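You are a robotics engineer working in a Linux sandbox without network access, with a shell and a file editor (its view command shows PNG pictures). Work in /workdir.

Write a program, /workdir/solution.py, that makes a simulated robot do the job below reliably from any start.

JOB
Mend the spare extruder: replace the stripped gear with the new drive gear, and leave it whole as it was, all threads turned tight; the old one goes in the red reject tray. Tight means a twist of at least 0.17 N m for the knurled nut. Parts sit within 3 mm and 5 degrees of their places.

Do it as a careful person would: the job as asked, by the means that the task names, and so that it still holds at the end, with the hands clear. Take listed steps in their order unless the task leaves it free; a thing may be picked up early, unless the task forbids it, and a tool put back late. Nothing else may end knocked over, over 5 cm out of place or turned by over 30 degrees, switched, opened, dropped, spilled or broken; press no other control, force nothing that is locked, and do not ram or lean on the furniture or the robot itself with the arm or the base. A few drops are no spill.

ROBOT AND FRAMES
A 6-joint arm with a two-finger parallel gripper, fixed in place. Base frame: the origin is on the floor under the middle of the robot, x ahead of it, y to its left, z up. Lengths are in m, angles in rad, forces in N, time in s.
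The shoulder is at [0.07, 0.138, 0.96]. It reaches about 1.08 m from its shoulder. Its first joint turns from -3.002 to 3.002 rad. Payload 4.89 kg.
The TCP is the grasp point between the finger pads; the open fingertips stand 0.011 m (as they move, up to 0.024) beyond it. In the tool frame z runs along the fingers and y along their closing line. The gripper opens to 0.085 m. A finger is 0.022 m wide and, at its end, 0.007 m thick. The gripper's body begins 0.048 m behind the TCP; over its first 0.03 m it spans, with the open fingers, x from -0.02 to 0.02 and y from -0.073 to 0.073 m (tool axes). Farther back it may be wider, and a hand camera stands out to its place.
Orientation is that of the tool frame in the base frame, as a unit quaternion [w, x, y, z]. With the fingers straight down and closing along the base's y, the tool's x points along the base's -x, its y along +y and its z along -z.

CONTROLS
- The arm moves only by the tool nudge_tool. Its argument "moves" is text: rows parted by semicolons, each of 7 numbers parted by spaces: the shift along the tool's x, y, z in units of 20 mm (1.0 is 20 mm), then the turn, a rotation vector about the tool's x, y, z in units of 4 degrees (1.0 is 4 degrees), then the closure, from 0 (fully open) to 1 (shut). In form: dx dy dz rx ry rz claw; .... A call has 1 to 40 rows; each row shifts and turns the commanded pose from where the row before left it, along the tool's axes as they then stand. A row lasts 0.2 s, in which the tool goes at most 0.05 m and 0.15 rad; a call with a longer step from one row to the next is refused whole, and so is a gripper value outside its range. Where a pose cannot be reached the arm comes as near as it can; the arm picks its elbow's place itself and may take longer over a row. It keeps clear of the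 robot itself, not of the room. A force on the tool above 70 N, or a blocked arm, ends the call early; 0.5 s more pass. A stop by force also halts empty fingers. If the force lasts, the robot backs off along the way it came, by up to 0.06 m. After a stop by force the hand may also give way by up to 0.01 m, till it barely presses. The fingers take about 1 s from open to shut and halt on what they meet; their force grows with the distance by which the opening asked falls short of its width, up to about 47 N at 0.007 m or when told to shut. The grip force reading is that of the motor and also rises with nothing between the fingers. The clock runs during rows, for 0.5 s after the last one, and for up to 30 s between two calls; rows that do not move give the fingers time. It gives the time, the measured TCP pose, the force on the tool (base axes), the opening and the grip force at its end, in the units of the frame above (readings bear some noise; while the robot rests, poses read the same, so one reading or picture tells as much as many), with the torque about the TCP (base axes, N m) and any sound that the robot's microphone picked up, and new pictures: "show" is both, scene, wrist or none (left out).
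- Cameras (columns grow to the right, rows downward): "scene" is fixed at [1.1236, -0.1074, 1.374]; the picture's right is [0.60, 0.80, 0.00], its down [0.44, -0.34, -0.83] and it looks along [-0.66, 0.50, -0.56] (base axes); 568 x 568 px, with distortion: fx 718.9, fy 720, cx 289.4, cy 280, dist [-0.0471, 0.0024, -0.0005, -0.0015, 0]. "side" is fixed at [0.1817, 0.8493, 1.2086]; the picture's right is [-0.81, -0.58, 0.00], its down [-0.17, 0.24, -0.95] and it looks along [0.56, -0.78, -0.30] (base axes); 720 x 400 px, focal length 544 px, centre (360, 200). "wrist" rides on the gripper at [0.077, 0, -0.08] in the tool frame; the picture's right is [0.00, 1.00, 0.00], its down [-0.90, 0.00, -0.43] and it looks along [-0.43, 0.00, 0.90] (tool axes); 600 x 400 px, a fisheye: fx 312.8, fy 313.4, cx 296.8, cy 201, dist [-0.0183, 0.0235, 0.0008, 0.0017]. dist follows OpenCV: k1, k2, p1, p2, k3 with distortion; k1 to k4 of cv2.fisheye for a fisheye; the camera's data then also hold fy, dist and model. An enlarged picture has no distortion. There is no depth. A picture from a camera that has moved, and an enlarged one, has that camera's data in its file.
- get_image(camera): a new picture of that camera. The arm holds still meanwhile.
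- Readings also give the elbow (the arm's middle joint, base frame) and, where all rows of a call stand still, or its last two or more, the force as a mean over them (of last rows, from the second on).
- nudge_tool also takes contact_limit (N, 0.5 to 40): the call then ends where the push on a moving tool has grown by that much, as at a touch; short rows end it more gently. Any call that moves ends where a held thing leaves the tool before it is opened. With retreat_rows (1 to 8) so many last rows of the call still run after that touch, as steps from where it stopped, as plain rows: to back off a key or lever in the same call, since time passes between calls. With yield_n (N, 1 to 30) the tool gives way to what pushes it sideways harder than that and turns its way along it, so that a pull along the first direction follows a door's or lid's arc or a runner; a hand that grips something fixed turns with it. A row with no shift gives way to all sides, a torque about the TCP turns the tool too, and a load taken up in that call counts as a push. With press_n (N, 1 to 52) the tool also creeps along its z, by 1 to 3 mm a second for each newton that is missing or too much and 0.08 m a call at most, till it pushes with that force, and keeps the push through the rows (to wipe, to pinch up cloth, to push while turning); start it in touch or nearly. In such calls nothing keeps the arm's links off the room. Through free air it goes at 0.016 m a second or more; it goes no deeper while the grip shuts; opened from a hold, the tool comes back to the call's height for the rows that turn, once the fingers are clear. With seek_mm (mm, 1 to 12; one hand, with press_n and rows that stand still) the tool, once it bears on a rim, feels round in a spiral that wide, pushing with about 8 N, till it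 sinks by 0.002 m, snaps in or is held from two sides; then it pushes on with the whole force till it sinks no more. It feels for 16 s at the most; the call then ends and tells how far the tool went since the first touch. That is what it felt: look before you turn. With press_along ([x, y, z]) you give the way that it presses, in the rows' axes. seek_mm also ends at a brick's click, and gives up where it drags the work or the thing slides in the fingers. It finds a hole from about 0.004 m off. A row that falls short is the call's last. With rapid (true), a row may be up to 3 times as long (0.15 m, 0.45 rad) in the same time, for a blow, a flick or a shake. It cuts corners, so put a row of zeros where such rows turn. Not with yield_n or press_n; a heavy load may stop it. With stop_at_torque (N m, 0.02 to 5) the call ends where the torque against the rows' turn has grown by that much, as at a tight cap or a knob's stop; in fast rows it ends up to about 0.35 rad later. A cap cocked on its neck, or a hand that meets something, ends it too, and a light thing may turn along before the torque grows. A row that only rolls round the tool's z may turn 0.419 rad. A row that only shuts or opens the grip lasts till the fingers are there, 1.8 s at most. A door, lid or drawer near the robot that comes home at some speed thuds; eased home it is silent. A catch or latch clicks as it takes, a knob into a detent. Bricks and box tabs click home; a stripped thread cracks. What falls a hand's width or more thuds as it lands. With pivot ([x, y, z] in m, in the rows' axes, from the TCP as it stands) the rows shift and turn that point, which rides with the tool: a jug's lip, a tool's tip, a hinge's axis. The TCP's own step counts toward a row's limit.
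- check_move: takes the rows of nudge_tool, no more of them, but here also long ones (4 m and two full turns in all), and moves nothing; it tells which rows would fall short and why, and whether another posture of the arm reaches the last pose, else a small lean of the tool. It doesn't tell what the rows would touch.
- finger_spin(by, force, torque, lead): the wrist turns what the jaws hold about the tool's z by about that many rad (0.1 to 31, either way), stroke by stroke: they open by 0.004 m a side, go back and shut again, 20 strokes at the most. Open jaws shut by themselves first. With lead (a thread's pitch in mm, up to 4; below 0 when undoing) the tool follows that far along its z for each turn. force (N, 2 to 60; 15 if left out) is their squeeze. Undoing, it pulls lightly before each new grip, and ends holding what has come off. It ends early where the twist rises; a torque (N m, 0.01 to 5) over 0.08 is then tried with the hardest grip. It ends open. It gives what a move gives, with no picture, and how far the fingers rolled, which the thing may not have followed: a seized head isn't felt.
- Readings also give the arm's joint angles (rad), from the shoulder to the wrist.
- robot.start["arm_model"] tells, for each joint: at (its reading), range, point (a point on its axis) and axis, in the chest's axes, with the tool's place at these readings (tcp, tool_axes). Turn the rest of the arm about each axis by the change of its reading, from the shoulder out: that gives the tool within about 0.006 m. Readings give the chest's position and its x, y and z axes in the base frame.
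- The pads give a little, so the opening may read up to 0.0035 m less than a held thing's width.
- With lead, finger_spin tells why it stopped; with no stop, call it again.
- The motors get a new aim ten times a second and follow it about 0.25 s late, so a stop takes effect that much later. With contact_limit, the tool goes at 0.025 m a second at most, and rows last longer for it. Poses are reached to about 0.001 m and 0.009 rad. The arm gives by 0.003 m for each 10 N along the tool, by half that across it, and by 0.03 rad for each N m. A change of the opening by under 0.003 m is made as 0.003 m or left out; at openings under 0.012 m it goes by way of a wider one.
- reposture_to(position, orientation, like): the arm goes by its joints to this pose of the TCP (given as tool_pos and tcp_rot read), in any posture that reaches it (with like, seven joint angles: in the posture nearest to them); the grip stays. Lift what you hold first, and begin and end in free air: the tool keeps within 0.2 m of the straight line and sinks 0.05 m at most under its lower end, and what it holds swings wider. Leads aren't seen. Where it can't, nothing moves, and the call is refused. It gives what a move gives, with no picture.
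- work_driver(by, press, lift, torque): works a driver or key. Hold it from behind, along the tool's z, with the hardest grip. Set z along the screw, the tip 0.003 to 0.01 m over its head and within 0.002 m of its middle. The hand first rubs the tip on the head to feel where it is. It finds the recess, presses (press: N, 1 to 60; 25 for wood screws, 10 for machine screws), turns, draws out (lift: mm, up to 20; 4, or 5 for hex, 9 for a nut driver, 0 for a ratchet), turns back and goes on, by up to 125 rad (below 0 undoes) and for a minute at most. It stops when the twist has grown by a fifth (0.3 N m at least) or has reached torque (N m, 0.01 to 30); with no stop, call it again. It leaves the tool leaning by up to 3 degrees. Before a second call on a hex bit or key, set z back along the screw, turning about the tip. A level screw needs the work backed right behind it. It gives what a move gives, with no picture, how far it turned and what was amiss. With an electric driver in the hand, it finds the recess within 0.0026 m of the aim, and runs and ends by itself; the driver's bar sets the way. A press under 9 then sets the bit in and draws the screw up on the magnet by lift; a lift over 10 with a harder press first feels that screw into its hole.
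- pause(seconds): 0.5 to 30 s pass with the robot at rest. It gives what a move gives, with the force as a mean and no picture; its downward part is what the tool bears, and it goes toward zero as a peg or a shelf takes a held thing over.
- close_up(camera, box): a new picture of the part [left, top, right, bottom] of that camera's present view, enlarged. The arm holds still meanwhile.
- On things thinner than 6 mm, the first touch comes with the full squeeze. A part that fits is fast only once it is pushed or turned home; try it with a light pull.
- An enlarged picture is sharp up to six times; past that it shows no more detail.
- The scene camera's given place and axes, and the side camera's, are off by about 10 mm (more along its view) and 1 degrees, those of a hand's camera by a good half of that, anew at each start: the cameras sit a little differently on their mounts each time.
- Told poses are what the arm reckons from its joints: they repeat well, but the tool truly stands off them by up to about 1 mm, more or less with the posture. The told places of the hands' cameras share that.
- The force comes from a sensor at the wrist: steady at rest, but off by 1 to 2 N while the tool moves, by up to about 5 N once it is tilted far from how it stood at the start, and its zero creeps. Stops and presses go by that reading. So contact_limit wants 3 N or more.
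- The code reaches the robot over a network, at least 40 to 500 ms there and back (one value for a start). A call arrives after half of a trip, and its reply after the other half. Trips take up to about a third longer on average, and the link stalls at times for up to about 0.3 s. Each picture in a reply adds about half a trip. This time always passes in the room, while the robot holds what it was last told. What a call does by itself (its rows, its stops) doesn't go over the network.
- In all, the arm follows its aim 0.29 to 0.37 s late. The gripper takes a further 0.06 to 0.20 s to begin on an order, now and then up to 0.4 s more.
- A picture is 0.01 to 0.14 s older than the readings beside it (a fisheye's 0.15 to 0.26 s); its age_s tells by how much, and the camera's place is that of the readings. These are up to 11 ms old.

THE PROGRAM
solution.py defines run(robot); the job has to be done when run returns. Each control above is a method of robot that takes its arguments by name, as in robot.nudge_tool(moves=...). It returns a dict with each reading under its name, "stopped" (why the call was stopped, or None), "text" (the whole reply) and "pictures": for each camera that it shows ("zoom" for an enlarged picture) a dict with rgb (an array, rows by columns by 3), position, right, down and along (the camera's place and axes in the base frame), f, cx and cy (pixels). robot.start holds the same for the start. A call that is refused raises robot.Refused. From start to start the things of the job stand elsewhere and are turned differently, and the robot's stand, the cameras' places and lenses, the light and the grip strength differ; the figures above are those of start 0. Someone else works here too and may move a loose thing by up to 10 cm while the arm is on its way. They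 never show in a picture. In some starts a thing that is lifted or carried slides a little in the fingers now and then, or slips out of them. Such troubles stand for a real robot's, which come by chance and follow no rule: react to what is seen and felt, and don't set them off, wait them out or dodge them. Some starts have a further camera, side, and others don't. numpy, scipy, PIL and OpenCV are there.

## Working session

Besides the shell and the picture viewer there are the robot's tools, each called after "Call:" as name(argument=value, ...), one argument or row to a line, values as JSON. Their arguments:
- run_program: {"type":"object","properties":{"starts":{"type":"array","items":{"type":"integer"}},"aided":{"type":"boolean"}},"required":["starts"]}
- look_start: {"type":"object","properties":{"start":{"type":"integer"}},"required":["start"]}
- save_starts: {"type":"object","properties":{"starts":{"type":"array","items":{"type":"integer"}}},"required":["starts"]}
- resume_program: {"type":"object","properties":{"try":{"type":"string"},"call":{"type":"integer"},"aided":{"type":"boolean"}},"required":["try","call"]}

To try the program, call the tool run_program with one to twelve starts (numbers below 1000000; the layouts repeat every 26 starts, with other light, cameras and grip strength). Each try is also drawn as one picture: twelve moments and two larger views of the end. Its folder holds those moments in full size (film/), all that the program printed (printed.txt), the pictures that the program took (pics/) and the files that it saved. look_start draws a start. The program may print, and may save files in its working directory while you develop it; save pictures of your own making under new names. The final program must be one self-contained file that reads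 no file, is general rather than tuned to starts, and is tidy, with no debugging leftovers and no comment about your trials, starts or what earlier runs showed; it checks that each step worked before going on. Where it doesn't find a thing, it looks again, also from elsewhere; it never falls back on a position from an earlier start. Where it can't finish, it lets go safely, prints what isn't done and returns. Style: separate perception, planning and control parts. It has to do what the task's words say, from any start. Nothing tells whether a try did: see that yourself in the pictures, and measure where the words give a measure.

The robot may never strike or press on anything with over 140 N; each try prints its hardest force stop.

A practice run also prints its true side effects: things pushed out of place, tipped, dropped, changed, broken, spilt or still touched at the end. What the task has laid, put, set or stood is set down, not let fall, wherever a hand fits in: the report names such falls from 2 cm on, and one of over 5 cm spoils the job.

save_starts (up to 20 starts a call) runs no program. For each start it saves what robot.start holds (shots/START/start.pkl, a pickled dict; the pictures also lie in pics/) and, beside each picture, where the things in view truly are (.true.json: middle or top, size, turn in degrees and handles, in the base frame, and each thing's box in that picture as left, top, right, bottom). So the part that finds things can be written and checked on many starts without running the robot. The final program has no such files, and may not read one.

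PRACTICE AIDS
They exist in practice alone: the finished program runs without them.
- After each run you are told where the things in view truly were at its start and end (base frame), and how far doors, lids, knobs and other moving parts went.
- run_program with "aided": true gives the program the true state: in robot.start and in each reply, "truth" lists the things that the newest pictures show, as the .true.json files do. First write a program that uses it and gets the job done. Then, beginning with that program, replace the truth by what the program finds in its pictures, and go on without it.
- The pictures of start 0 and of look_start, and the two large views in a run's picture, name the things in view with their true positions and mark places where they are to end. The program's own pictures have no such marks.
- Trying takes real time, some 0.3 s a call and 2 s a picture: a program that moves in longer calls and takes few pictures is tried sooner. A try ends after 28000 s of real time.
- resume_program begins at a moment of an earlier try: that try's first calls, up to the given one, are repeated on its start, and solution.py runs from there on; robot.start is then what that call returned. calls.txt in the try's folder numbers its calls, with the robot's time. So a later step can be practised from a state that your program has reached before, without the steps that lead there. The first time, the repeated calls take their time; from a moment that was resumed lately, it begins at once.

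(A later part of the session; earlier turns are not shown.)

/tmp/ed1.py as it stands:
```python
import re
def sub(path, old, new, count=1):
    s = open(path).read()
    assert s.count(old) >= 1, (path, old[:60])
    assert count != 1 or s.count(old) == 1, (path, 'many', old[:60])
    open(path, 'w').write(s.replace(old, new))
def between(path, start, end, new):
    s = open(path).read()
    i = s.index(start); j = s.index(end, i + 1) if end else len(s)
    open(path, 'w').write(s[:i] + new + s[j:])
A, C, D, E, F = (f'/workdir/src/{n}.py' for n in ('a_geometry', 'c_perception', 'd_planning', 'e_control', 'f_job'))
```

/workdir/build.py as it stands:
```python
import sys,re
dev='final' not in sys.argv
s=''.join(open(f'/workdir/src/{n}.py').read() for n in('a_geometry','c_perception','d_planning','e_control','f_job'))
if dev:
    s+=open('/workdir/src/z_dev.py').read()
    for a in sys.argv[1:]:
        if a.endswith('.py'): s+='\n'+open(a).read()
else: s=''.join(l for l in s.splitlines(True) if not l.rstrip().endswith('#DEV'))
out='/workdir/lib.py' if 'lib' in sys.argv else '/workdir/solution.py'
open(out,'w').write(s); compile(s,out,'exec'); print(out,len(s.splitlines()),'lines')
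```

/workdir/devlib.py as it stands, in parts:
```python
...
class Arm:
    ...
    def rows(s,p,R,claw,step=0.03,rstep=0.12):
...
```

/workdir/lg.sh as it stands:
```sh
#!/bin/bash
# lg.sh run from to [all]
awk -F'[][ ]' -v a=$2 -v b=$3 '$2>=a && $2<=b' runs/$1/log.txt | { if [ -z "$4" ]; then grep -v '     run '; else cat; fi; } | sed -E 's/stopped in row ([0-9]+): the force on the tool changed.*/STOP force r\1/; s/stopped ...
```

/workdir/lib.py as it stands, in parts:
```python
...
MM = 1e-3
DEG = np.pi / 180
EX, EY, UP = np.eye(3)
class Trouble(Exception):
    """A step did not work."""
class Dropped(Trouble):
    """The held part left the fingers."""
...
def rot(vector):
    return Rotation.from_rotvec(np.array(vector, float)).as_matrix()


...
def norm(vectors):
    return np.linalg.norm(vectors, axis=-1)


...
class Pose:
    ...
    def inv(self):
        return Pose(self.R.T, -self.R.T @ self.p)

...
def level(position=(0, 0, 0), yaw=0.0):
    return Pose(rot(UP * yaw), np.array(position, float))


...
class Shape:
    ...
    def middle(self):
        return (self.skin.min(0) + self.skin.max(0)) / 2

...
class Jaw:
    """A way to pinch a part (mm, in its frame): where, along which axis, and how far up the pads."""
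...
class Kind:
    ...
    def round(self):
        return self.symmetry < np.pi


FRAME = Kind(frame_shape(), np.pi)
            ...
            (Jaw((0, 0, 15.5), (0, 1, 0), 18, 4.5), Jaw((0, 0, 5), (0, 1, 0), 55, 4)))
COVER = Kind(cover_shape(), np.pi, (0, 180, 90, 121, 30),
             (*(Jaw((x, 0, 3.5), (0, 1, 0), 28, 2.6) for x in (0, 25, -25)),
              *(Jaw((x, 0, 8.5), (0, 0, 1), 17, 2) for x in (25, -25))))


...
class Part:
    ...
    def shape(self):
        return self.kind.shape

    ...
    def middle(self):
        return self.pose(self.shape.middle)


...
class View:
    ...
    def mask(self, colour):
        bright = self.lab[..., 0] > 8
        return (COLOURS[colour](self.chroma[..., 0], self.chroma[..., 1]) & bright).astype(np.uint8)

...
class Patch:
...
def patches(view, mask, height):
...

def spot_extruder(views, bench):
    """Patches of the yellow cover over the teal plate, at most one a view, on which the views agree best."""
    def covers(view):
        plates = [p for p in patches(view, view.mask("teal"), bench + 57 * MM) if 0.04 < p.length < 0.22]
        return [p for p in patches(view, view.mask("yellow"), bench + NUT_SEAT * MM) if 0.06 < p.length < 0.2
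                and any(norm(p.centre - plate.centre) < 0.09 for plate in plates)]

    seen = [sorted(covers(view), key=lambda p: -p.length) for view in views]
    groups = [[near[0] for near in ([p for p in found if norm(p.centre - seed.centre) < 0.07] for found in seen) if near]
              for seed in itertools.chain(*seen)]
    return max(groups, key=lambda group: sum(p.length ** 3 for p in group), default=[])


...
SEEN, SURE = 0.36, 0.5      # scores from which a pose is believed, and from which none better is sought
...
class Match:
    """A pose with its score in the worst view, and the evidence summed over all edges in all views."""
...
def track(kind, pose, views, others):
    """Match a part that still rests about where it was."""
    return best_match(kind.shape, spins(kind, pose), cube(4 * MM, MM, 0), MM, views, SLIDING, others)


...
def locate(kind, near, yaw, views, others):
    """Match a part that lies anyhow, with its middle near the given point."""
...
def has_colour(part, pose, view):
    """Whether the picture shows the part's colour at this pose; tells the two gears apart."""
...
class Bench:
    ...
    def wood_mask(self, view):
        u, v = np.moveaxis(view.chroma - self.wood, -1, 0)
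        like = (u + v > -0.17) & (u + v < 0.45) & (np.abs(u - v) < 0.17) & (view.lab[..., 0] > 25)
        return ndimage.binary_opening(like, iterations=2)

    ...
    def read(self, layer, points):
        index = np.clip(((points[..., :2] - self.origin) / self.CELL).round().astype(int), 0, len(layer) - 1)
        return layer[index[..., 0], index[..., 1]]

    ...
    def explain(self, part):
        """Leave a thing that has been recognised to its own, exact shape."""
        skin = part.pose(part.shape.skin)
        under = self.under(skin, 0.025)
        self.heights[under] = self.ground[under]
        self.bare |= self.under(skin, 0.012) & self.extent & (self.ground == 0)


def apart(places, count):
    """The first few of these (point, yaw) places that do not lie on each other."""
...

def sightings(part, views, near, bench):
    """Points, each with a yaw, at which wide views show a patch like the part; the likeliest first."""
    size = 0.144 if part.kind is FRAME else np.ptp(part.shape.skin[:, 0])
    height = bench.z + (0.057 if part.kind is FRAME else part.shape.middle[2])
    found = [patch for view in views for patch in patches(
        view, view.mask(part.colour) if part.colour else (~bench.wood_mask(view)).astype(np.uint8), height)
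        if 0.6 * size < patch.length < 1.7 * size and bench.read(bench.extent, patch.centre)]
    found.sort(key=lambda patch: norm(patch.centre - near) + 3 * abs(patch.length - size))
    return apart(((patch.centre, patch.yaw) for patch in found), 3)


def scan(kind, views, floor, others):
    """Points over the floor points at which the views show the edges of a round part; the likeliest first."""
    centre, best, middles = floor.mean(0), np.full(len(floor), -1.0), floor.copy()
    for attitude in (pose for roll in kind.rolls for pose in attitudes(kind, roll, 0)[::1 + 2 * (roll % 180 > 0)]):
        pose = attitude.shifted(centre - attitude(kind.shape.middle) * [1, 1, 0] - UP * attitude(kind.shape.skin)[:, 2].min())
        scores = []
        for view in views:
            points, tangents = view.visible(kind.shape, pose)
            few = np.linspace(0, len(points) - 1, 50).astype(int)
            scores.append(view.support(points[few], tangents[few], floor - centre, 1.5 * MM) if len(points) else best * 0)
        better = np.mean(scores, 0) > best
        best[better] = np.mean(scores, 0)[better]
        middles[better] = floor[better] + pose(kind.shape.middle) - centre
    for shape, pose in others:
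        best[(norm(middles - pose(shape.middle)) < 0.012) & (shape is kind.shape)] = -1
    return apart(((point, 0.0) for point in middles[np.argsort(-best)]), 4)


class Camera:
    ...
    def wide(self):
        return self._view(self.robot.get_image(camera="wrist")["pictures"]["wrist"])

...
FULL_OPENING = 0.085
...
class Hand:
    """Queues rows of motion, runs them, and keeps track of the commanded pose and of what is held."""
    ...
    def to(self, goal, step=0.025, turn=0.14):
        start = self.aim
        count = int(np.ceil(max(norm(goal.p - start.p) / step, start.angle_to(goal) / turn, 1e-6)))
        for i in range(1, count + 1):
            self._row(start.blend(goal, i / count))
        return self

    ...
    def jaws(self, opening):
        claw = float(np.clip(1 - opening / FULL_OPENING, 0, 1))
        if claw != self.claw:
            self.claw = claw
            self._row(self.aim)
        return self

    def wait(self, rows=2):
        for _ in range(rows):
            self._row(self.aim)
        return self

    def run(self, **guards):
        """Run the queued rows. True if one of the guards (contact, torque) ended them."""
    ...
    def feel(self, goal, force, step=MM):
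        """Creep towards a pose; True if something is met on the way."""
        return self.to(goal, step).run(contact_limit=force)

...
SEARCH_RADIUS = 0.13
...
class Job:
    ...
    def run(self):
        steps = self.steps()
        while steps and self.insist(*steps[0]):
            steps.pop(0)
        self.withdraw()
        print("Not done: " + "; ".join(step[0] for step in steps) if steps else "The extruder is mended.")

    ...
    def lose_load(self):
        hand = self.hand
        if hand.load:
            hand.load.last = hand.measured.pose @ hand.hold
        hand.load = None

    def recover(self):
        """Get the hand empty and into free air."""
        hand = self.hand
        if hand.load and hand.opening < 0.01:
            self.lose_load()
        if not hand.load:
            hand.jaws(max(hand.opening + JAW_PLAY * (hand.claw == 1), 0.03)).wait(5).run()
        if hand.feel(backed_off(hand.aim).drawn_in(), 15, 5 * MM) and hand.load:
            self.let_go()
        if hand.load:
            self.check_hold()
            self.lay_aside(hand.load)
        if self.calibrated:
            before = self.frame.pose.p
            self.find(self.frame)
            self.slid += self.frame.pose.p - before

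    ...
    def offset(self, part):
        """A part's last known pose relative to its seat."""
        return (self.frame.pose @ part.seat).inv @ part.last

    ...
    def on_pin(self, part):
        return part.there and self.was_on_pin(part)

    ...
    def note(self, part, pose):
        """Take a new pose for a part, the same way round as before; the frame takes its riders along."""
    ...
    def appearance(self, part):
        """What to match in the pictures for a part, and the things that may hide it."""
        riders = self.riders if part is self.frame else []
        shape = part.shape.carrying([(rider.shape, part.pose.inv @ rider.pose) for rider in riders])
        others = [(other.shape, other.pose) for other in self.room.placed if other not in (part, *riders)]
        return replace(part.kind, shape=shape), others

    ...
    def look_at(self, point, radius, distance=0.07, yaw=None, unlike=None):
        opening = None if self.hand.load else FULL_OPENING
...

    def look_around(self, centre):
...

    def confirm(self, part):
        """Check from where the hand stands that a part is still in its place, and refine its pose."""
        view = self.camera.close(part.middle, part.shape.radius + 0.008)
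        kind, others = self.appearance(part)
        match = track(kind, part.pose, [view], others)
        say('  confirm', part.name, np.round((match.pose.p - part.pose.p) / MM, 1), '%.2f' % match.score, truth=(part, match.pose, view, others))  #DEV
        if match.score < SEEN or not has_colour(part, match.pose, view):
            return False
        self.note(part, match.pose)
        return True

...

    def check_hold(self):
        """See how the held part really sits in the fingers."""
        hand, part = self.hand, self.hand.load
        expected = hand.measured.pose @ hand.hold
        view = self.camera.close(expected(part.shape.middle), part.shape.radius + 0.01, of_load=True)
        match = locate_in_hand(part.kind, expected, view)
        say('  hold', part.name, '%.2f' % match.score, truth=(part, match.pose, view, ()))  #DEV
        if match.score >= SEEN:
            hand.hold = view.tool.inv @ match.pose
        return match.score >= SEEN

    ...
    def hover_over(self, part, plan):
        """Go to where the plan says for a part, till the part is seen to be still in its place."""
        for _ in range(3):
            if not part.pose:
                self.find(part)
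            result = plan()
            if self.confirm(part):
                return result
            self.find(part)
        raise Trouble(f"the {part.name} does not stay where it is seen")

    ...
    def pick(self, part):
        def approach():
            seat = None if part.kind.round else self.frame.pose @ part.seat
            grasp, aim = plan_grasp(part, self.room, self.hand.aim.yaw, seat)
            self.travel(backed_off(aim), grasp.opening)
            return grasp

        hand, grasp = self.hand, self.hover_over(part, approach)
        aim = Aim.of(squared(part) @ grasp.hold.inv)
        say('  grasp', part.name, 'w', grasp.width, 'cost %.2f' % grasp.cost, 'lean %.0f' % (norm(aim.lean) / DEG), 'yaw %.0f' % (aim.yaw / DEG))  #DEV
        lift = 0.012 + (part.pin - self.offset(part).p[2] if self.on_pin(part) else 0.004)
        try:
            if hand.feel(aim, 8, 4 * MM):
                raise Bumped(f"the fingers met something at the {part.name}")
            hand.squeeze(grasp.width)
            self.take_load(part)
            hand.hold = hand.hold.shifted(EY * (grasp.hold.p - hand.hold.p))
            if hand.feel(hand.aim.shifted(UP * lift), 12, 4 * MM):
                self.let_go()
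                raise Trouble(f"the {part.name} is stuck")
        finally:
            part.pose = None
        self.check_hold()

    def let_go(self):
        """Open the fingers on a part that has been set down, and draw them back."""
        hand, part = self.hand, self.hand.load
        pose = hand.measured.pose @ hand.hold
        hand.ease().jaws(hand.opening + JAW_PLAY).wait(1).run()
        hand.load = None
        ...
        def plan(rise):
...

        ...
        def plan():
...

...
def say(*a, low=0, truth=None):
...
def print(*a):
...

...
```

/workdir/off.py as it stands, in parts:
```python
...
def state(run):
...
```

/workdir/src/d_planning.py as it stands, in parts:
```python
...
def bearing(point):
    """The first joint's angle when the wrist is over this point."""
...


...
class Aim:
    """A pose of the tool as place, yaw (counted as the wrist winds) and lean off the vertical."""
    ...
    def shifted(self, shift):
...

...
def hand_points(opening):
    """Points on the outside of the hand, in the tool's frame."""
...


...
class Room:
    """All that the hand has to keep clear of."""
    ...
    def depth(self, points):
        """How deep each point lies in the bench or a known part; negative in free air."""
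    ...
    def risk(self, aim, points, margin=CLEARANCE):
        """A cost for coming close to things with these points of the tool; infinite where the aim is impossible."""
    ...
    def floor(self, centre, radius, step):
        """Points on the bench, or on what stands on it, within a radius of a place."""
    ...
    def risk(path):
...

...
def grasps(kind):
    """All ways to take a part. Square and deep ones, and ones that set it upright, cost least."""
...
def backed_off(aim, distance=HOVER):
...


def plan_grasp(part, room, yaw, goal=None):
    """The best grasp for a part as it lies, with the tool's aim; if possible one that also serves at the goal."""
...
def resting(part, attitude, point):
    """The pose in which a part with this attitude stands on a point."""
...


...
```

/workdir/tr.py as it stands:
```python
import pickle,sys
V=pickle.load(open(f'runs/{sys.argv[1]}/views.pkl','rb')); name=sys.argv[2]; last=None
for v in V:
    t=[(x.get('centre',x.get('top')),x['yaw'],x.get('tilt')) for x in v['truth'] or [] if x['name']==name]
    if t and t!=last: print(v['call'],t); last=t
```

View /workdir/runs/030_start103/film.png

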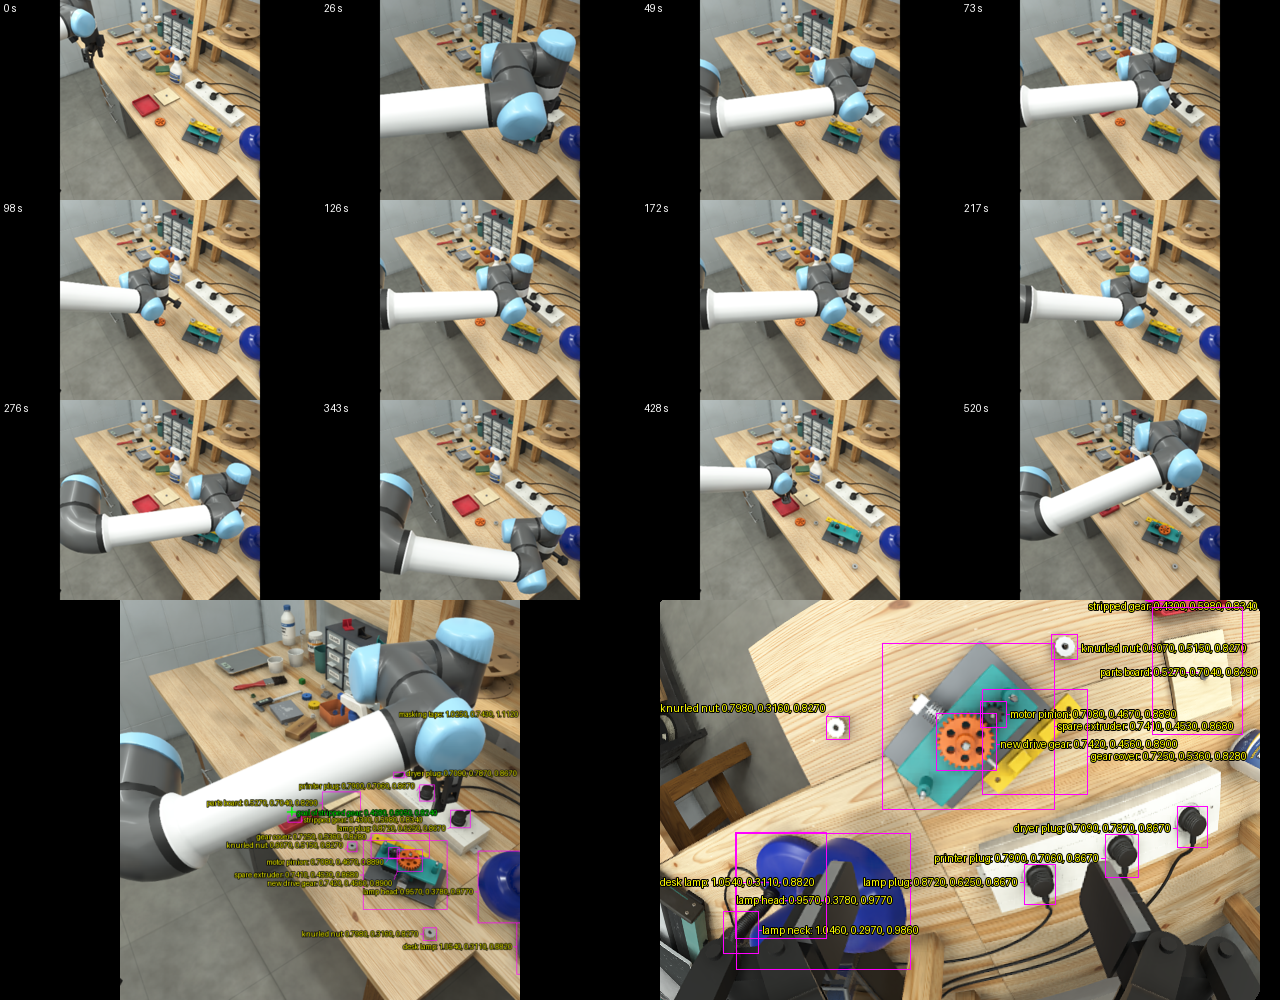

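```bash
cd /workdir; python3 - <<'E'
import re,glob,collections,numpy as np
S=collections.defaultdict(list)
for f in glob.glob('runs/0[23][08]_*/log.txt'):
    for l in open(f):
        m=re.search(r'\]\s+(find|confirm|hold) ([a-z ]+?) [\[\d-].*?(-?\d\.\d\d) true-seen \[(.*?)\]',l)
        if m:
            e=np.linalg.norm([float(x) for x in m[4].split()]); n=m[2].replace('first ','').replace('second ','')
            S[m[1],n,bool(e<(6 if n=='extruder' else 3.5))].append(float(m[3]))
for k in sorted(S): v=np.sort(S[k]); print(k,len(v),v[:5] if k[2] else v[::-1][:6],np.median(v))
E
python3 tr.py 030_start92 "gear cover" | cut -c1-100 | tail -14;  python3 tr.py 030_start92 "red reject tray" | head -5; ./lg.sh 030_start92 184 197 all | cut -c1-150
```

```text
('confirm', 'extruder', False) 1 [0.19] 0.19
('confirm', 'extruder', True) 190 [0.54 0.55 0.56 0.56 0.57] 0.67
('confirm', 'gear cover', False) 2 [0.43 0.01] 0.22
('confirm', 'gear cover', True) 57 [0.71 0.71 0.71 0.71 0.72] 0.74
('confirm', 'knurled nut', False) 2 [0.11 0.07] 0.09
('confirm', 'knurled nut', True) 125 [0.56 0.56 0.58 0.59 0.62] 0.76
('confirm', 'new drive gear', True) 19 [0.61 0.61 0.61 0.62 0.63] 0.65
('confirm', 'reject tray', False) 2 [0.56 0.49] 0.525
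('confirm', 'reject tray', True) 17 [0.61 0.63 0.63 0.63 0.64] 0.66
('confirm', 'stripped gear', True) 38 [0.59 0.6  0.62 0.62 0.62] 0.65
('find', 'extruder', True) 10 [0.54 0.57 0.57 0.58 0.61] 0.61
('find', 'gear cover', False) 1 [0.41] 0.41
('find', 'gear cover', True) 21 [0.67 0.69 0.69 0.69 0.7 ] 0.72
('find', 'knurled nut', False) 11 [0.3  0.26 0.23 0.19 0.17 0.17] 0.17
('find', 'knurled nut', True) 39 [0.52 0.56 0.63 0.64 0.67] 0.7
('find', 'new drive gear', False) 10 [0.22 0.21 0.2  0.19 0.17 0.14] 0.15500000000000003
('find', 'new drive gear', True) 41 [0.47 0.54 0.54 0.54 0.55] 0.6
('find', 'reject tray', False) 3 [ 0.48  0.41 -0.01] 0.41
('find', 'reject tray', True) 22 [0.62 0.64 0.65 0.67 0.67] 0.69
3 [([0.87, 0.15, 0.91], -22.0, 0)]
142 [([0.87, 0.15, 0.938], -21.0, 0)]
151 [([0.833, 0.365, 0.828], -134.0, 0)]
192 [([0.821, 0.337, 0.828], -134.0, 0)]
230 [([0.821, 0.337, 0.844], -134.0, 0)]
232 [([0.822, 0.336, 0.874], -134.0, 0)]
235 [([0.834, 0.352, 0.867], -135.0, 56)]
246 [([0.894, 0.318, 0.828], -66.0, 0)]
264 [([0.894, 0.318, 0.845], -66.0, 0)]
267 [([0.869, 0.149, 0.935], -20.0, 0)]
277 [([0.869, 0.149, 0.91], -21.0, 0)]
341 [([0.87, 0.149, 0.91], -21.0, 0)]
3 [([0.689, 0.254, 0.824], -47.0, None), ([0.689, 0.254, 0.832], -47.0, 0)]
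246 [([0.683, 0.252, 0.824], -50.0, None), ([0.683, 0.252, 0.832], -50.0, 0)]
[184 433.6] run 17 {'cl': 4} 433.6 [0.6894, 0.2537, 0.8591] e [ 0.6 0.1 12.1] yaw 0.1 F [-0.2, 1.0, 0.7] Tz 0.02 w 0.0179 42.5 STOP force r9
[184 433.6] in tray, height 0.1 
[185 435.4] run 3 435.4 [0.6894, 0.2538, 0.8591] e [0.6 0.2 0. ] yaw 0.1 F [0.1, 0.3, 0.1] Tz 0.02 w 0.0276 0.1 
[186 437.4] run 6 437.4 [0.6884, 0.2539, 0.8889] e [-0.4 0.3 -0.2] yaw 0.1 F [-0.5, 0.8, 0.2] Tz 0.01 w 0.0276 0.1 
[187 437.4] confirm stripped gear [-0.2 0.5 0. ] 0.68 true-seen [-0.7 -0.6 0.4] tilt 0 yaw -21.0
[187 437.4] == fit the new drive gear 
[188 439.6] run 1 439.6 [0.6884, 0.2539, 0.8889] e [-0.4 0.3 -0.2] yaw 0.1 F [-0.2, 0.9, -0.1] Tz 0.0 w 0.0276 0.0 
[189 441.8] run 7 441.8 [0.8894, 0.2957, 0.8863] e [ 0.9 -0.7 0.1] yaw -0.0 F [-0.4, 0.6, -0.3] Tz -0.01 w 0.0276 0.0 
[190 444.4] run 9 {'cl': 6.0} 444.4 [0.9184, 0.3012, 0.8862] e [ 0.6 -1.4 0.4] yaw -0.0 F [-0.3, 0.8, 0.2] Tz -0.01 w 0.0276 0.1 
[191 445.9] run 3 445.9 [0.9183, 0.3032, 0.8861] e [0.5 0.6 0.3] yaw 0.0 F [0.0, 1.0, 0.2] Tz -0.03 w 0.0276 0.0 
[192 445.9] confirm new drive gear [0.4 0.1 0. ] 0.63 true-seen [-1.1 0.3 0.6] tilt 0 yaw 155.0
[192 445.9] grasp new drive gear w 0.018000000000000002 cost 0.08 lean 10 yaw 0 
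[193 448.7] run 8 {'cl': 8} 448.7 [0.9231, 0.3031, 0.8558] e [-0.2 0.4 -0.5] yaw 0.0 F [-0.1, 0.6, -0.2] Tz 0.0 w 0.0276 0.1 
[194 450.3] run 2 450.3 [0.9232, 0.3032, 0.856] e [-0.1 0.5 -0.3] yaw 0.0 F [-0.1, 1.1, 0.7] Tz 0.01 w 0.0179 42.9 
[195 452.1] run 5 {'cl': 12} 452.1 [0.9228, 0.303, 0.872] e [-0.5 0.3 -0.3] yaw -0.0 F [0.2, 0.6, -1.1] Tz -0.01 w 0.0179 42.3 
[196 452.1] in hand: firm [-0.26 0.23 0. ] 0.45 slid [-0.02 0.25 -0.33] tip 0.1 0.44 
[196 452.1] hold new drive gear 0.45 true-seen [-1. -0.2 1.6] tilt 0 yaw 156.0
[197 455.9] run 11 455.9 [0.8657, 0.1499, 0.9689] e [-0.5 0.4 0.5] yaw 0.0 F [0.2, 1.4, -0.5] Tz -0.03 w 0.0179 42.7 
```

```bash
cd /workdir; cat > /tmp/e5.py <<'E'
exec(open('/tmp/ed1.py').read())
sub(A,'''             (*(Jaw((x, 0, 3.5), (0, 1, 0), 28, 2.6) for x in (0, 25, -25)),
''','''             (*(Jaw((x, 0, 3.5), (0, 1, 0), 28, 2.6) for x in (0, 25, -25)),
              *(Jaw((x, 0, 12), (1, 0, 0), 25.4, 3.5) for x in (25, -25)),
''')
between(C,"def sightings(","def scan(",'''def sightings(part, views, near, bench):
    """Points, each with a yaw, at which wide views agree on a patch like the part; the likeliest first."""
    size = 0.144 if part.kind is FRAME else np.ptp(part.shape.skin[:, 0])
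    lowest = bench.z + (0.057 if part.kind is FRAME else part.shape.middle[2])
    masks = [view.mask(part.colour) if part.colour else (~bench.wood_mask(view)).astype(np.uint8) for view in views]
    options = []
    for rise in np.arange(0, 0.1, 0.01) if part.kind.jaws else [0]:
        seen = [[patch for patch in patches(view, mask, lowest + rise) if 0.5 * size < patch.length < 1.7 * size
                 and bench.read(bench.extent, patch.centre)] for view, mask in zip(views, masks)]
        for seed in itertools.chain(*seen):
            group = companions(seed, seen, 0.04)
            centre = np.average([patch.centre for patch in group], 0, [patch.length ** 6 for patch in group])
            cost = (0.5 * norm((centre - near)[:2]) + 0.3 * rise + 3 * abs(seed.length - size) + 0.15 / len(group)
                    + 6 * np.mean([norm(patch.centre - centre) for patch in group]))
            options.append((cost, (centre, seed.yaw)))
    return apart((place for _, place in sorted(options, key=lambda entry: entry[0])), 3)


''')
sub(C,'''def spot_extruder(views, bench):''','''def companions(seed, seen, distance):
    """From each view's patches, the longest one near the seed."""
    nearby = ([patch for patch in found if norm(patch.centre - seed.centre) < distance] for found in seen)
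    return [max(found, key=lambda patch: patch.length) for found in nearby if found]


def spot_extruder(views, bench):''')
sub(C,'''    seen = [sorted(covers(view), key=lambda p: -p.length) for view in views]
    groups = [[near[0] for near in ([p for p in found if norm(p.centre - seed.centre) < 0.07] for found in seen) if near]
              for seed in itertools.chain(*seen)]
''','''    seen = [covers(view) for view in views]
    groups = [companions(seed, seen, 0.07) for seed in itertools.chain(*seen)]
''')
between(F,"    def confirm(self, part):","    def check_hold(self):",'''    def confirm(self, part, needed=SURE):
        """Check from where the hand stands that a part is still in its place, and refine its pose."""
        view = self.camera.close(part.middle, part.shape.radius + 0.008)
        kind, others = self.appearance(part)
        match = track(kind, part.pose, [view], others)
        say('  confirm', part.name, np.round((match.pose.p - part.pose.p) / MM, 1), '%.2f' % match.score, truth=(part, match.pose, view, others))  #DEV
        if match.score < needed or not has_colour(part, match.pose, view):
            return False
        self.note(part, match.pose)
        return True

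    def locate_again(self, part):
        if not self.confirm(part):
            self.find(part)

    def leads(self, part):
        """Places where a part may be, the likeliest first, each with a yaw; looks about as needed."""
        room, near = self.room, self.frame.pose.p
        if not part.last:
            for near, yaw in sightings(part, self.overview, near, room.bench)[:1]:
                yield near, yaw
        else:
            near = part.last(part.shape.middle)
            if part.pose or room.depth(part.last(part.shape.skin) - UP * 8 * MM).max() > 0:
                yield near, part.last.yaw
        near = near * [1, 1, 0] + UP * room.bench.z
        views, close = [], []
        for turn in (-60, 60):
            close.append(self.look_at(near, SEARCH_RADIUS, 0.2, bearing(near) + turn * DEG))
            views.append(self.camera.wide())
        if part.colour is None:
            yield from scan(part.kind, close, room.floor(near, SEARCH_RADIUS, 2.5 * MM), room.others(part))
        yield from sightings(part, views, near, room.bench)
        yield from sightings(part, self.look_around(self.frame.pose.p), near, room.bench)

    def examine(self, part, point, yaw):
        """The best match for a part near a point, from two sides."""
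        radius, distance = part.shape.radius + 0.02, 0.05 + 0.4 * part.shape.radius
        kind, others = self.appearance(part)
        views = [self.look_at(point, radius, distance)]
        views.append(self.look_at(point, radius, distance, unlike=self.hand.aim))
        match = locate(kind, point, yaw, views, others)
        pose = match.pose if kind.jaws else level([*match.pose.p[:2], self.room.bench.z], match.pose.yaw)
        say('  find', part.name, np.round(point, 3), np.round(pose.p, 4), 'tilt %.1f' % (pose.tilt / DEG), '%.2f' % match.score, truth=(part, pose, views[1], others))  #DEV
        taken = any(shape is part.shape and norm(other.p - pose.p) < 0.01 for shape, other in others)
        return replace(match, pose=pose, score=match.score * (has_colour(part, pose, views[0]) and not taken))

    def find(self, part):
        """Measure a part's full pose, searching for it if need be."""
        best = Match(None, SEEN, 0)
        for point, yaw in self.leads(part):
            if Aim(point, 0).slack > -0.12:
                best = max(best, self.examine(part, point, yaw), key=lambda match: match.score)
            if best.score >= SURE:
                break
            part.there = part is self.frame
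        if not best.pose:
            raise Trouble(f"the {part.name} was not found")
        self.note(part, best.pose)
        if part.seat and norm(self.offset(part).p) < 0.025:
            self.locate_again(self.frame)
            self.note(part, best.pose)
        self.room.bench.explain(part)

''')
sub(F,'''        for _ in range(3):
            if not part.pose:
                self.find(part)
            result = plan()
            if self.confirm(part):
                return result
            self.find(part)
''','''        for needed in (SURE, SEEN, SEEN):
            if not part.pose:
                self.find(part)
            result = plan()
            if self.confirm(part, needed):
                return result
            if self.on_pin(part):
                self.find(self.frame)
            self.find(part)
''')
sub(F,'''        hand.load = None
        self.note(part, pose)
        hand.to(backed_off(hand.aim), 0.01).wait().run()
''','''        hand.load, part.pose = None, pose
        hand.to(backed_off(hand.aim), 0.01).wait().run()
''')
sub(F,'''        finally:
            part.pose = None
        self.check_hold()
''','''        finally:
            part.pose = None
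        taken = hand.hold(part.shape.middle)
        self.check_hold()
        aside, _, down = hand.hold(part.shape.middle) - taken
        if down > 2.5 * MM and abs(aside) < MM and hand.feel(aim.shifted(-UP * 0.002), 5):
            self.let_go()
            raise Trouble(f"the {part.name} slid towards the fingertips")
''')
E
python3 /tmp/e5.py; python3 build.py lib; python3 - <<'E'
import sys; sys.path.insert(0,'/workdir')
from off import *
import collections
t=time.time(); G=grasps(COVER); print(len(G),time.time()-t)
for w in sorted({g.width for g in G}):
    gs=sorted([g for g in G if g.width==w],key=lambda g:g.cost); print(w,len(gs),[(round(g.cost,2),np.round(g.hold.R[2],1).tolist()) for g in gs[:300:60]])
E
```

```text
/workdir/lib.py 2119 lines
3190 1.0111846923828125
0.017 1344 [(np.float64(0.82), [0.0, -1.0, 0.0]), (np.float64(0.92), [-0.0, -1.0, 0.0]), (np.float64(0.95), [-0.3, 0.9, 0.0]), (np.float64(0.97), [-0.3, -0.9, 0.0]), (np.float64(0.98), [-0.2, 1.0, 0.0])]
0.0254 124 [(np.float64(0.09), [0.0, 0.0, -1.0]), (np.float64(0.92), [0.0, 1.0, -0.0]), (np.float64(2.58), [0.0, -0.0, 1.0])]
0.028 1722 [(np.float64(0.0), [0.0, 0.0, -1.0]), (np.float64(0.14), [0.3, 0.0, -0.9]), (np.float64(0.18), [0.3, 0.0, -0.9]), (np.float64(0.2), [0.3, 0.0, -0.9]), (np.float64(0.21), [0.2, 0.0, -1.0])]
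```

```bash
cd /workdir; cat > /tmp/e6.py <<'E'
exec(open('/tmp/ed1.py').read())
sub(F,'''        if down > 2.5 * MM and abs(aside) < MM and hand.feel(aim.shifted(-UP * 0.002), 5):
''','''        if down > 2.5 * MM and abs(aside) < MM:
            hand.feel(aim, 5)
''')
E
python3 /tmp/e6.py; python3 build.py lib; cat > t15.py <<'E'
from off import *
run='runs/030_start103'; mount,poses,b=state(run)
lib.Hand=lambda r:type('H',(),{'load':None})(); lib.Camera=lambda *a:None
job=Job(None); job.room=room=Room(b,job.parts)
for p in job.parts: p.pose=poses.get(p.name)
fr=job.frame.pose; print(np.round(fr.inv(job.cover.pose.p)/MM,1))
for roll,name in ((0,'up'),(180,'inv'),(90,'side'),(-90,'side2'),(121,'lean'),(-121,'lean2')):
  for y in (70,75,82,90,100,110):
    job.cover.pose=resting(job.cover,fr.R@rot(EX*roll*DEG),fr([-40*MM,y*MM,0]))
    t=time.time()
    try:
        g,aim=plan_grasp(job.cover,room,0,fr@job.cover.seat); print(name,y,'w',round(g.width/MM),'cost %.2f lean %.0f risk %.2f'%(g.cost,norm(aim.lean)/DEG,room.risk(aim,hand_points(g.opening),2*MM)),'%.1fs'%(time.time()-t))
    except Trouble as e: print(name,y,e,'%.1fs'%(time.time()-t))
E
python3 t15.py
```

```text
/workdir/lib.py 2120 lines
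[-39.7  70.7  -0.1]
up 70 w 25 cost 0.12 lean 0 risk 0.00 1.1s
up 75 w 25 cost 0.12 lean 0 risk 0.00 0.1s
up 82 w 28 cost 0.00 lean 0 risk 0.01 0.0s
up 90 w 28 cost 0.00 lean 0 risk 0.00 0.0s
up 100 w 28 cost 0.00 lean 0 risk 0.00 0.0s
up 110 w 28 cost 0.00 lean 0 risk 0.00 0.0s
inv 70 no way to take the gear cover 0.6s
inv 75 w 28 cost 2.18 lean 0 risk 0.01 0.0s
inv 82 w 28 cost 2.18 lean 0 risk 0.00 0.0s
inv 90 w 28 cost 2.18 lean 0 risk 0.00 0.0s
inv 100 w 28 cost 2.18 lean 0 risk 0.00 0.0s
inv 110 w 28 cost 2.18 lean 0 risk 0.00 0.0s
side 70 w 17 cost 0.85 lean 0 risk 0.01 0.3s
side 75 w 17 cost 0.85 lean 0 risk 0.00 0.3s
side 82 w 25 cost 0.66 lean 10 risk 0.01 0.1s
side 90 w 25 cost 0.66 lean 10 risk 0.01 0.1s
side 100 w 25 cost 0.63 lean 10 risk 0.02 0.1s
side 110 w 25 cost 0.63 lean 10 risk 0.01 0.1s
side2 70 w 25 cost 0.66 lean 10 risk 0.01 0.0s
side2 75 w 25 cost 0.66 lean 10 risk 0.01 0.0s
side2 82 w 25 cost 0.66 lean 10 risk 0.01 0.0s
side2 90 w 17 cost 0.85 lean 0 risk 0.00 0.0s
side2 100 w 17 cost 0.82 lean 0 risk 0.00 0.0s
side2 110 w 17 cost 0.82 lean 0 risk 0.00 0.0s
lean 70 no way to take the gear cover 0.6s
lean 75 no way to take the gear cover 0.6s
lean 82 no way to take the gear cover 0.6s
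lean 90 no way to take the gear cover 0.6s
lean 100 no way to take the gear cover 0.6s
lean 110 no way to take the gear cover 0.6s
lean2 70 no way to take the gear cover 0.6s
lean2 75 no way to take the gear cover 0.6s
lean2 82 no way to take the gear cover 0.6s
lean2 90 no way to take the gear cover 0.6s
lean2 100 no way to take the gear cover 0.6s
lean2 110 no way to take the gear cover 0.6s
```

```bash
cd /workdir; cat > /tmp/e7.py <<'E'
exec(open('/tmp/ed1.py').read())
sub(A,'''              *(Jaw((x, 0, 8.5), (0, 0, 1), 17, 2) for x in (25, -25))))''','''              *(Jaw((x, 0, 8.5), (0, 0, 1), 17, 2) for x in (25, -25)),
              *(Jaw((x, y, 3.5), (0, 0, 1), 7, 2) for x in (25, -25) for y in (11.5, -11.5))))''')
sub(A,"(0, 180, 90, 121, 30)","(0, 180, 90, 123, 30, 60, 150)")
sub(F,"        if hand.load and hand.opening < 0.01:","        if hand.load and hand.opening < 3 * MM:")
E
python3 /tmp/e7.py; python3 build.py lib; sed -i 's/121/123/g; s/for y in (70,75,82,90,100,110)/for y in (70,82,110)/' t15.py; python3 t15.py
cat > x_drop.py <<'E'
TRIES = 4
_INJ = {'part': None, 'frac': 0.0}
_follow = Hand.follow
def _follow_drop(self, path, step):
    if self.load is not None and self.load is _INJ['part'] and norm(path[-1].p - self.aim.p) > 0.06:
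        _INJ['part'] = None
        for w in path: self.to(w, step).wait(1)
        k = max(1, int(len(self.rows) * _INJ['frac'])); rows = self.rows[:k + 1]
        claw = 1 - (self.opening + 0.012) / FULL_OPENING
        self.rows = [(a, b, r[:6] + [claw if i >= len(rows) - 2 else r[6]]) for i, (a, b, r) in enumerate(rows)]
        self.aim = rows[-1][1]; self.claw = claw
        try: self.wait(3).run()
        except Dropped: pass
        self.jaws(0).run(); self.aim = self.measured
        raise Dropped('injected at %.2f' % _INJ['frac'])
    return _follow(self, path, step)
Hand.follow = _follow_drop
_steps = Job.steps
def _arm(self, part, frac):
    _INJ.update(part=part, frac=frac)
E
cat > x_dcover.py <<'E'
def steps(self):
    S = _steps(self)[:6]; rng = np.random.default_rng(int(self.robot.start['pictures']['wrist']['rgb'].sum()))
    for f in rng.permutation(np.linspace(0.1, 0.55, 5)) + rng.uniform(0, 0.08):
        S += [('arm', _arm, self, self.cover, f), ('take off the cover', self.take_off, self.cover), ('fit the cover', self.mount, self.cover)]
    return S
Job.steps = steps
E
python3 build.py x_drop.py x_dcover.py
```

```text
/workdir/lib.py 2121 lines
[-39.7  70.7  -0.1]
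up 70 w 25 cost 0.12 lean 0 risk 0.00 1.3s
up 82 w 28 cost 0.00 lean 0 risk 0.01 0.0s
up 110 w 28 cost 0.00 lean 0 risk 0.00 0.0s
inv 70 no way to take the gear cover 0.7s
inv 82 w 28 cost 2.18 lean 0 risk 0.00 0.0s
inv 110 w 28 cost 2.18 lean 0 risk 0.00 0.0s
side 70 w 17 cost 0.85 lean 0 risk 0.01 0.3s
side 82 w 25 cost 0.66 lean 10 risk 0.01 0.1s
side 110 w 25 cost 0.63 lean 10 risk 0.01 0.1s
side2 70 w 25 cost 0.66 lean 10 risk 0.01 0.0s
side2 82 w 25 cost 0.66 lean 10 risk 0.01 0.0s
side2 110 w 17 cost 0.82 lean 0 risk 0.00 0.0s
lean 70 no way to take the gear cover 0.7s
lean 82 no way to take the gear cover 0.7s
lean 110 w 7 cost 1.10 lean 38 risk 0.02 0.5s
lean2 70 no way to take the gear cover 0.8s
lean2 82 no way to take the gear cover 0.8s
lean2 110 no way to take the gear cover 0.8s
/workdir/solution.py 2149 lines
```

Call:
run_program(
  starts=[103,92,80,81],
  aided=true,
)

```text
start 103: the program ran to its end; ended at 955 s after 500 calls; force stops 0; side effects: none; picture: runs/031_start103/film.png
truly, at the start (base frame, m): spare extruder middle [0.741, 0.453, 0.868], turned -17.0 degrees; motor pinion middle [0.708, 0.466, 0.889], turned 1.0 degrees; new drive gear middle [0.527, 0.511, 0.83], turned 139.0 degrees; gear cover middle [0.742, 0.456, 0.91], turned -17.0 degrees; knurled nut middle [0.685, 0.473, 0.916], turned -17.0 degrees; knurled nut middle [0.8, 0.438, 0.916], turned -17.0 degrees; stripped gear middle [0.742, 0.456, 0.89], turned -17.0 degrees; red reject tray top [0.428, 0.605, 0.824], turned -45.0 degrees; red reject tray middle [0.428, 0.605, 0.832], turned -45.0 degrees; parts board middle [0.527, 0.704, 0.829], turned -45.0 degrees; spray bottle trigger middle [0.525, 0.879, 1.0], turned to -0.0 degrees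 (shut 0.0, open 20.0)
truly, at the end (base frame, m): spare extruder middle [0.741, 0.453, 0.868], turned -17.0 degrees; motor pinion middle [0.708, 0.466, 0.889], turned 0.0 degrees; new drive gear middle [0.527, 0.511, 0.83], turned 139.0 degrees; gear cover middle [0.743, 0.456, 0.91], turned -17.0 degrees; knurled nut middle [0.608, 0.516, 0.827], turned 163.0 degrees; knurled nut middle [0.798, 0.315, 0.827], turned -13.0 degrees; stripped gear middle [0.742, 0.456, 0.89], turned -18.0 degrees; red reject tray top [0.428, 0.605, 0.824], turned -45.0 degrees; lamp head middle [0.957, 0.378, 0.977], turned to -0.0 degrees (shut 0.0, open 60.0); lamp plug middle [0.872, 0.625, 0.867], turned -45.0 degrees; printer plug middle [0.79, 0.706, 0.867], turned -45.0 degrees; lamp neck middle [1.046, 0.297, 0.986], turned to -0.1 degrees (shut 0.0, open 50.0); dryer plug middle [0.709, 0.787, 0.867], turned -45.0 degrees; masking tape middle [1.025, 0.743, 1.112], turned -45.0 degrees; parts board middle [0.527, 0.704, 0.829], turned -45.0 degrees; desk lamp middle [1.054, 0.311, 0.882], turned -45.0 degrees
truly, parts that move: spray bottle trigger turns from 0 (shut) to 20 (open) degrees: -0 at the start, -0 to -0 on the way, -0 at the end; lamp head turns from 0 (shut) to 60 (open) degrees: -0 at the start, -0 to -0 on the way, -0 at the end; lamp neck turns from 0 (shut) to 50 (open) degrees: -0.1 at the start, -0.1 to -0.1 on the way, -0.1 at the end; lamp switch turns from -12 (shut) to 12 (open) degrees: -12 at the start, -12 to -12 on the way, -12 at the end
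[151] While trying to take off the cover: injected at 0.34
[208] While trying to take off the cover: injected at 0.46
[265] While trying to take off the cover: injected at 0.57
[323] While trying to take off the cover: injected at 0.23
[384] While trying to take off the cover: injected at 0.12
[500] The extruder is mended.

start 92: the program ran to its end; ended at 637 s after 312 calls; force stops 0; side effects: none; picture: runs/031_start92/film.png
truly, at the start (base frame, m): spare extruder middle [0.869, 0.146, 0.868], turned -22.0 degrees; motor pinion middle [0.837, 0.163, 0.889], turned -4.0 degrees; new drive gear middle [0.926, 0.303, 0.83], turned 155.0 degrees; gear cover middle [0.87, 0.15, 0.91], turned -22.0 degrees; knurled nut middle [0.814, 0.172, 0.916], turned -22.0 degrees; knurled nut middle [0.926, 0.128, 0.916], turned -22.0 degrees; stripped gear middle [0.87, 0.15, 0.89], turned -22.0 degrees; red reject tray top [0.689, 0.254, 0.824], turned -47.0 degrees; spray bottle trigger middle [0.737, 0.596, 1.0], turned to -0.0 degrees (shut 0.0, open 20.0)
truly, at the end (base frame, m): spare extruder middle [0.869, 0.146, 0.868], turned -22.0 degrees; motor pinion middle [0.837, 0.162, 0.889], turned -3.0 degrees; new drive gear middle [0.926, 0.303, 0.83], turned 155.0 degrees; gear cover middle [0.797, 0.345, 0.834], turned 77.0 degrees; knurled nut middle [0.856, 0.29, 0.827], turned -29.0 degrees; knurled nut middle [0.93, 0.016, 0.827], turned -17.0 degrees; stripped gear middle [0.87, 0.149, 0.89], turned -21.0 degrees; red reject tray top [0.689, 0.254, 0.824], turned -47.0 degrees; spray bottle trigger middle [0.737, 0.596, 1.0], turned to -0.0 degrees (shut 0.0, open 20.0); parts board middle [0.739, 0.421, 0.829], turned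 -45.0 degrees; red reject tray middle [0.689, 0.254, 0.832], turned -47.0 degrees; alcohol spray bottle middle [0.764, 0.58, 0.932], turned -31.0 degrees; dryer plug middle [0.921, 0.504, 0.867], turned -45.0 degrees; printer plug middle [1.003, 0.423, 0.867], turned -45.0 degrees; lamp plug middle [1.084, 0.342, 0.867], turned -45.0 degrees; failed print middle [0.94, 0.686, 1.11], turned 111.0 degrees
truly, parts that move: spray bottle trigger turns from 0 (shut) to 20 (open) degrees: -0 at the start, -0 to -0 on the way, -0 at the end; lamp head turns from 0 (shut) to 60 (open) degrees: -0 at the start, -0 to -0 on the way, -0 at the end
[146] While trying to take off the cover: injected at 0.14
[202] While trying to take off the cover: injected at 0.59
[261] While trying to take off the cover: injected at 0.37
[296] While trying to take off the cover: the hand met something on its way
[303] While trying to take off the cover: the hand met something on its way
[307] While trying to take off the cover: stopped in row 1: the held thing left the tool; the commanded pose is now the measured one
[312] Not done: take off the cover; fit the cover; arm; take off the cover; fit the cover; arm; take off the cover; fit the cover

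start 80: the program ran to its end; ended at 432 s after 202 calls; force stops 0; side effects: none; picture: runs/031_start80/film.png
truly, at the start (base frame, m): spare extruder middle [0.831, 0.191, 0.868], turned -52.0 degrees; motor pinion middle [0.812, 0.222, 0.889], turned -34.0 degrees; new drive gear middle [0.897, 0.311, 0.83], turned -180.0 degrees; gear cover middle [0.834, 0.193, 0.91], turned -52.0 degrees; knurled nut middle [0.797, 0.24, 0.916], turned -52.0 degrees; knurled nut middle [0.871, 0.146, 0.916], turned -52.0 degrees; stripped gear middle [0.834, 0.193, 0.89], turned -52.0 degrees; red reject tray top [0.64, 0.322, 0.824], turned -45.0 degrees
truly, at the end (base frame, m): spare extruder middle [0.831, 0.191, 0.868], turned -52.0 degrees; motor pinion middle [0.812, 0.222, 0.889], turned 9.0 degrees; new drive gear middle [0.898, 0.311, 0.831], turned -179.0 degrees; gear cover middle [0.86, 0.298, 0.831], turned -64.0 degrees; knurled nut middle [0.726, 0.263, 0.827], turned -51.0 degrees; knurled nut middle [0.927, 0.061, 0.827], turned -50.0 degrees; stripped gear middle [0.834, 0.193, 0.89], turned -71.0 degrees; red reject tray top [0.64, 0.322, 0.824], turned -45.0 degrees; printer plug middle [1.003, 0.423, 0.867], turned -45.0 degrees; red reject tray middle [0.64, 0.322, 0.832], turned -45.0 degrees; lamp plug middle [1.084, 0.342, 0.867], turned -45.0 degrees; parts board middle [0.739, 0.421, 0.829], turned -45.0 degrees; lamp head middle [1.169, 0.095, 0.977], turned to -0.0 degrees (shut 0.0, open 60.0); dryer plug middle [0.921, 0.505, 0.867], turned -45.0 degrees; spray bottle trigger middle [0.737, 0.596, 1.0], turned to -0.0 degrees (shut 0.0, open 20.0); alcohol spray bottle middle [0.763, 0.58, 0.932], turned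 -31.0 degrees
truly, parts that move: lamp head turns from 0 (shut) to 60 (open) degrees: -0 at the start, -0 to -0 on the way, -0 at the end; spray bottle trigger turns from 0 (shut) to 20 (open) degrees: -0 at the start, -0 to -0 on the way, -0 at the end
[145] While trying to take off the cover: injected at 0.38
[181] While trying to take off the cover: no way to take the gear cover
[189] While trying to take off the cover: no way to take the gear cover
[197] While trying to take off the cover: no way to take the gear cover
[202] Not done: take off the cover; fit the cover; arm; take off the cover; fit the cover; arm; take off the cover; fit the cover; arm; take off the cover;

start 81: the program ran to its end; ended at 1144 s after 509 calls; force stops 0; side effects: none; picture: runs/031_start81/film.png
truly, at the start (base frame, m): spare extruder middle [0.883, 0.164, 0.868], turned -52.0 degrees; motor pinion middle [0.863, 0.194, 0.889], turned -34.0 degrees; new drive gear middle [0.852, 0.334, 0.83], turned 42.0 degrees; gear cover middle [0.885, 0.166, 0.91], turned -52.0 degrees; knurled nut middle [0.848, 0.213, 0.916], turned -52.0 degrees; knurled nut middle [0.923, 0.119, 0.916], turned -52.0 degrees; stripped gear middle [0.885, 0.166, 0.89], turned -52.0 degrees; red reject tray top [0.711, 0.322, 0.824], turned -45.0 degrees
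truly, at the end (base frame, m): spare extruder middle [0.883, 0.164, 0.868], turned -51.0 degrees; motor pinion middle [0.863, 0.194, 0.889], turned -24.0 degrees; new drive gear middle [0.852, 0.334, 0.83], turned 42.0 degrees; gear cover middle [0.885, 0.166, 0.91], turned -52.0 degrees; knurled nut middle [0.808, 0.265, 0.827], turned -81.0 degrees; knurled nut middle [0.935, 0.027, 0.827], turned -46.0 degrees; stripped gear middle [0.885, 0.166, 0.89], turned -55.0 degrees; red reject tray top [0.71, 0.322, 0.824], turned -45.0 degrees; red reject tray middle [0.71, 0.322, 0.832], turned -45.0 degrees; parts board middle [0.81, 0.421, 0.829], turned -45.0 degrees; printer plug middle [1.073, 0.423, 0.867], turned -45.0 degrees; lamp head middle [1.24, 0.095, 0.977], turned to -0.0 degrees (shut 0.0, open 60.0); lamp plug middle [1.155, 0.342, 0.867], turned -45.0 degrees; dryer plug middle [0.992, 0.504, 0.867], turned -45.0 degrees; spray bottle trigger middle [0.808, 0.596, 1.0], turned to -0.0 degrees (shut 0.0, open 20.0)
truly, parts that move: lamp head turns from 0 (shut) to 60 (open) degrees: -0 at the start, -0 to -0 on the way, -0 at the end; spray bottle trigger turns from 0 (shut) to 20 (open) degrees: -0 at the start, -0 to -0 on the way, -0 at the end; lamp neck turns from 0 (shut) to 50 (open) degrees: -0.1 at the start, -0.1 to -0.1 on the way, -0.1 at the end
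[151] While trying to take off the cover: injected at 0.63
[226] While trying to take off the cover: injected at 0.40
[286] While trying to take off the cover: injected at 0.29
[371] While trying to take off the cover: injected at 0.51
[447] While trying to take off the cover: injected at 0.18
[509] The extruder is mended.
```

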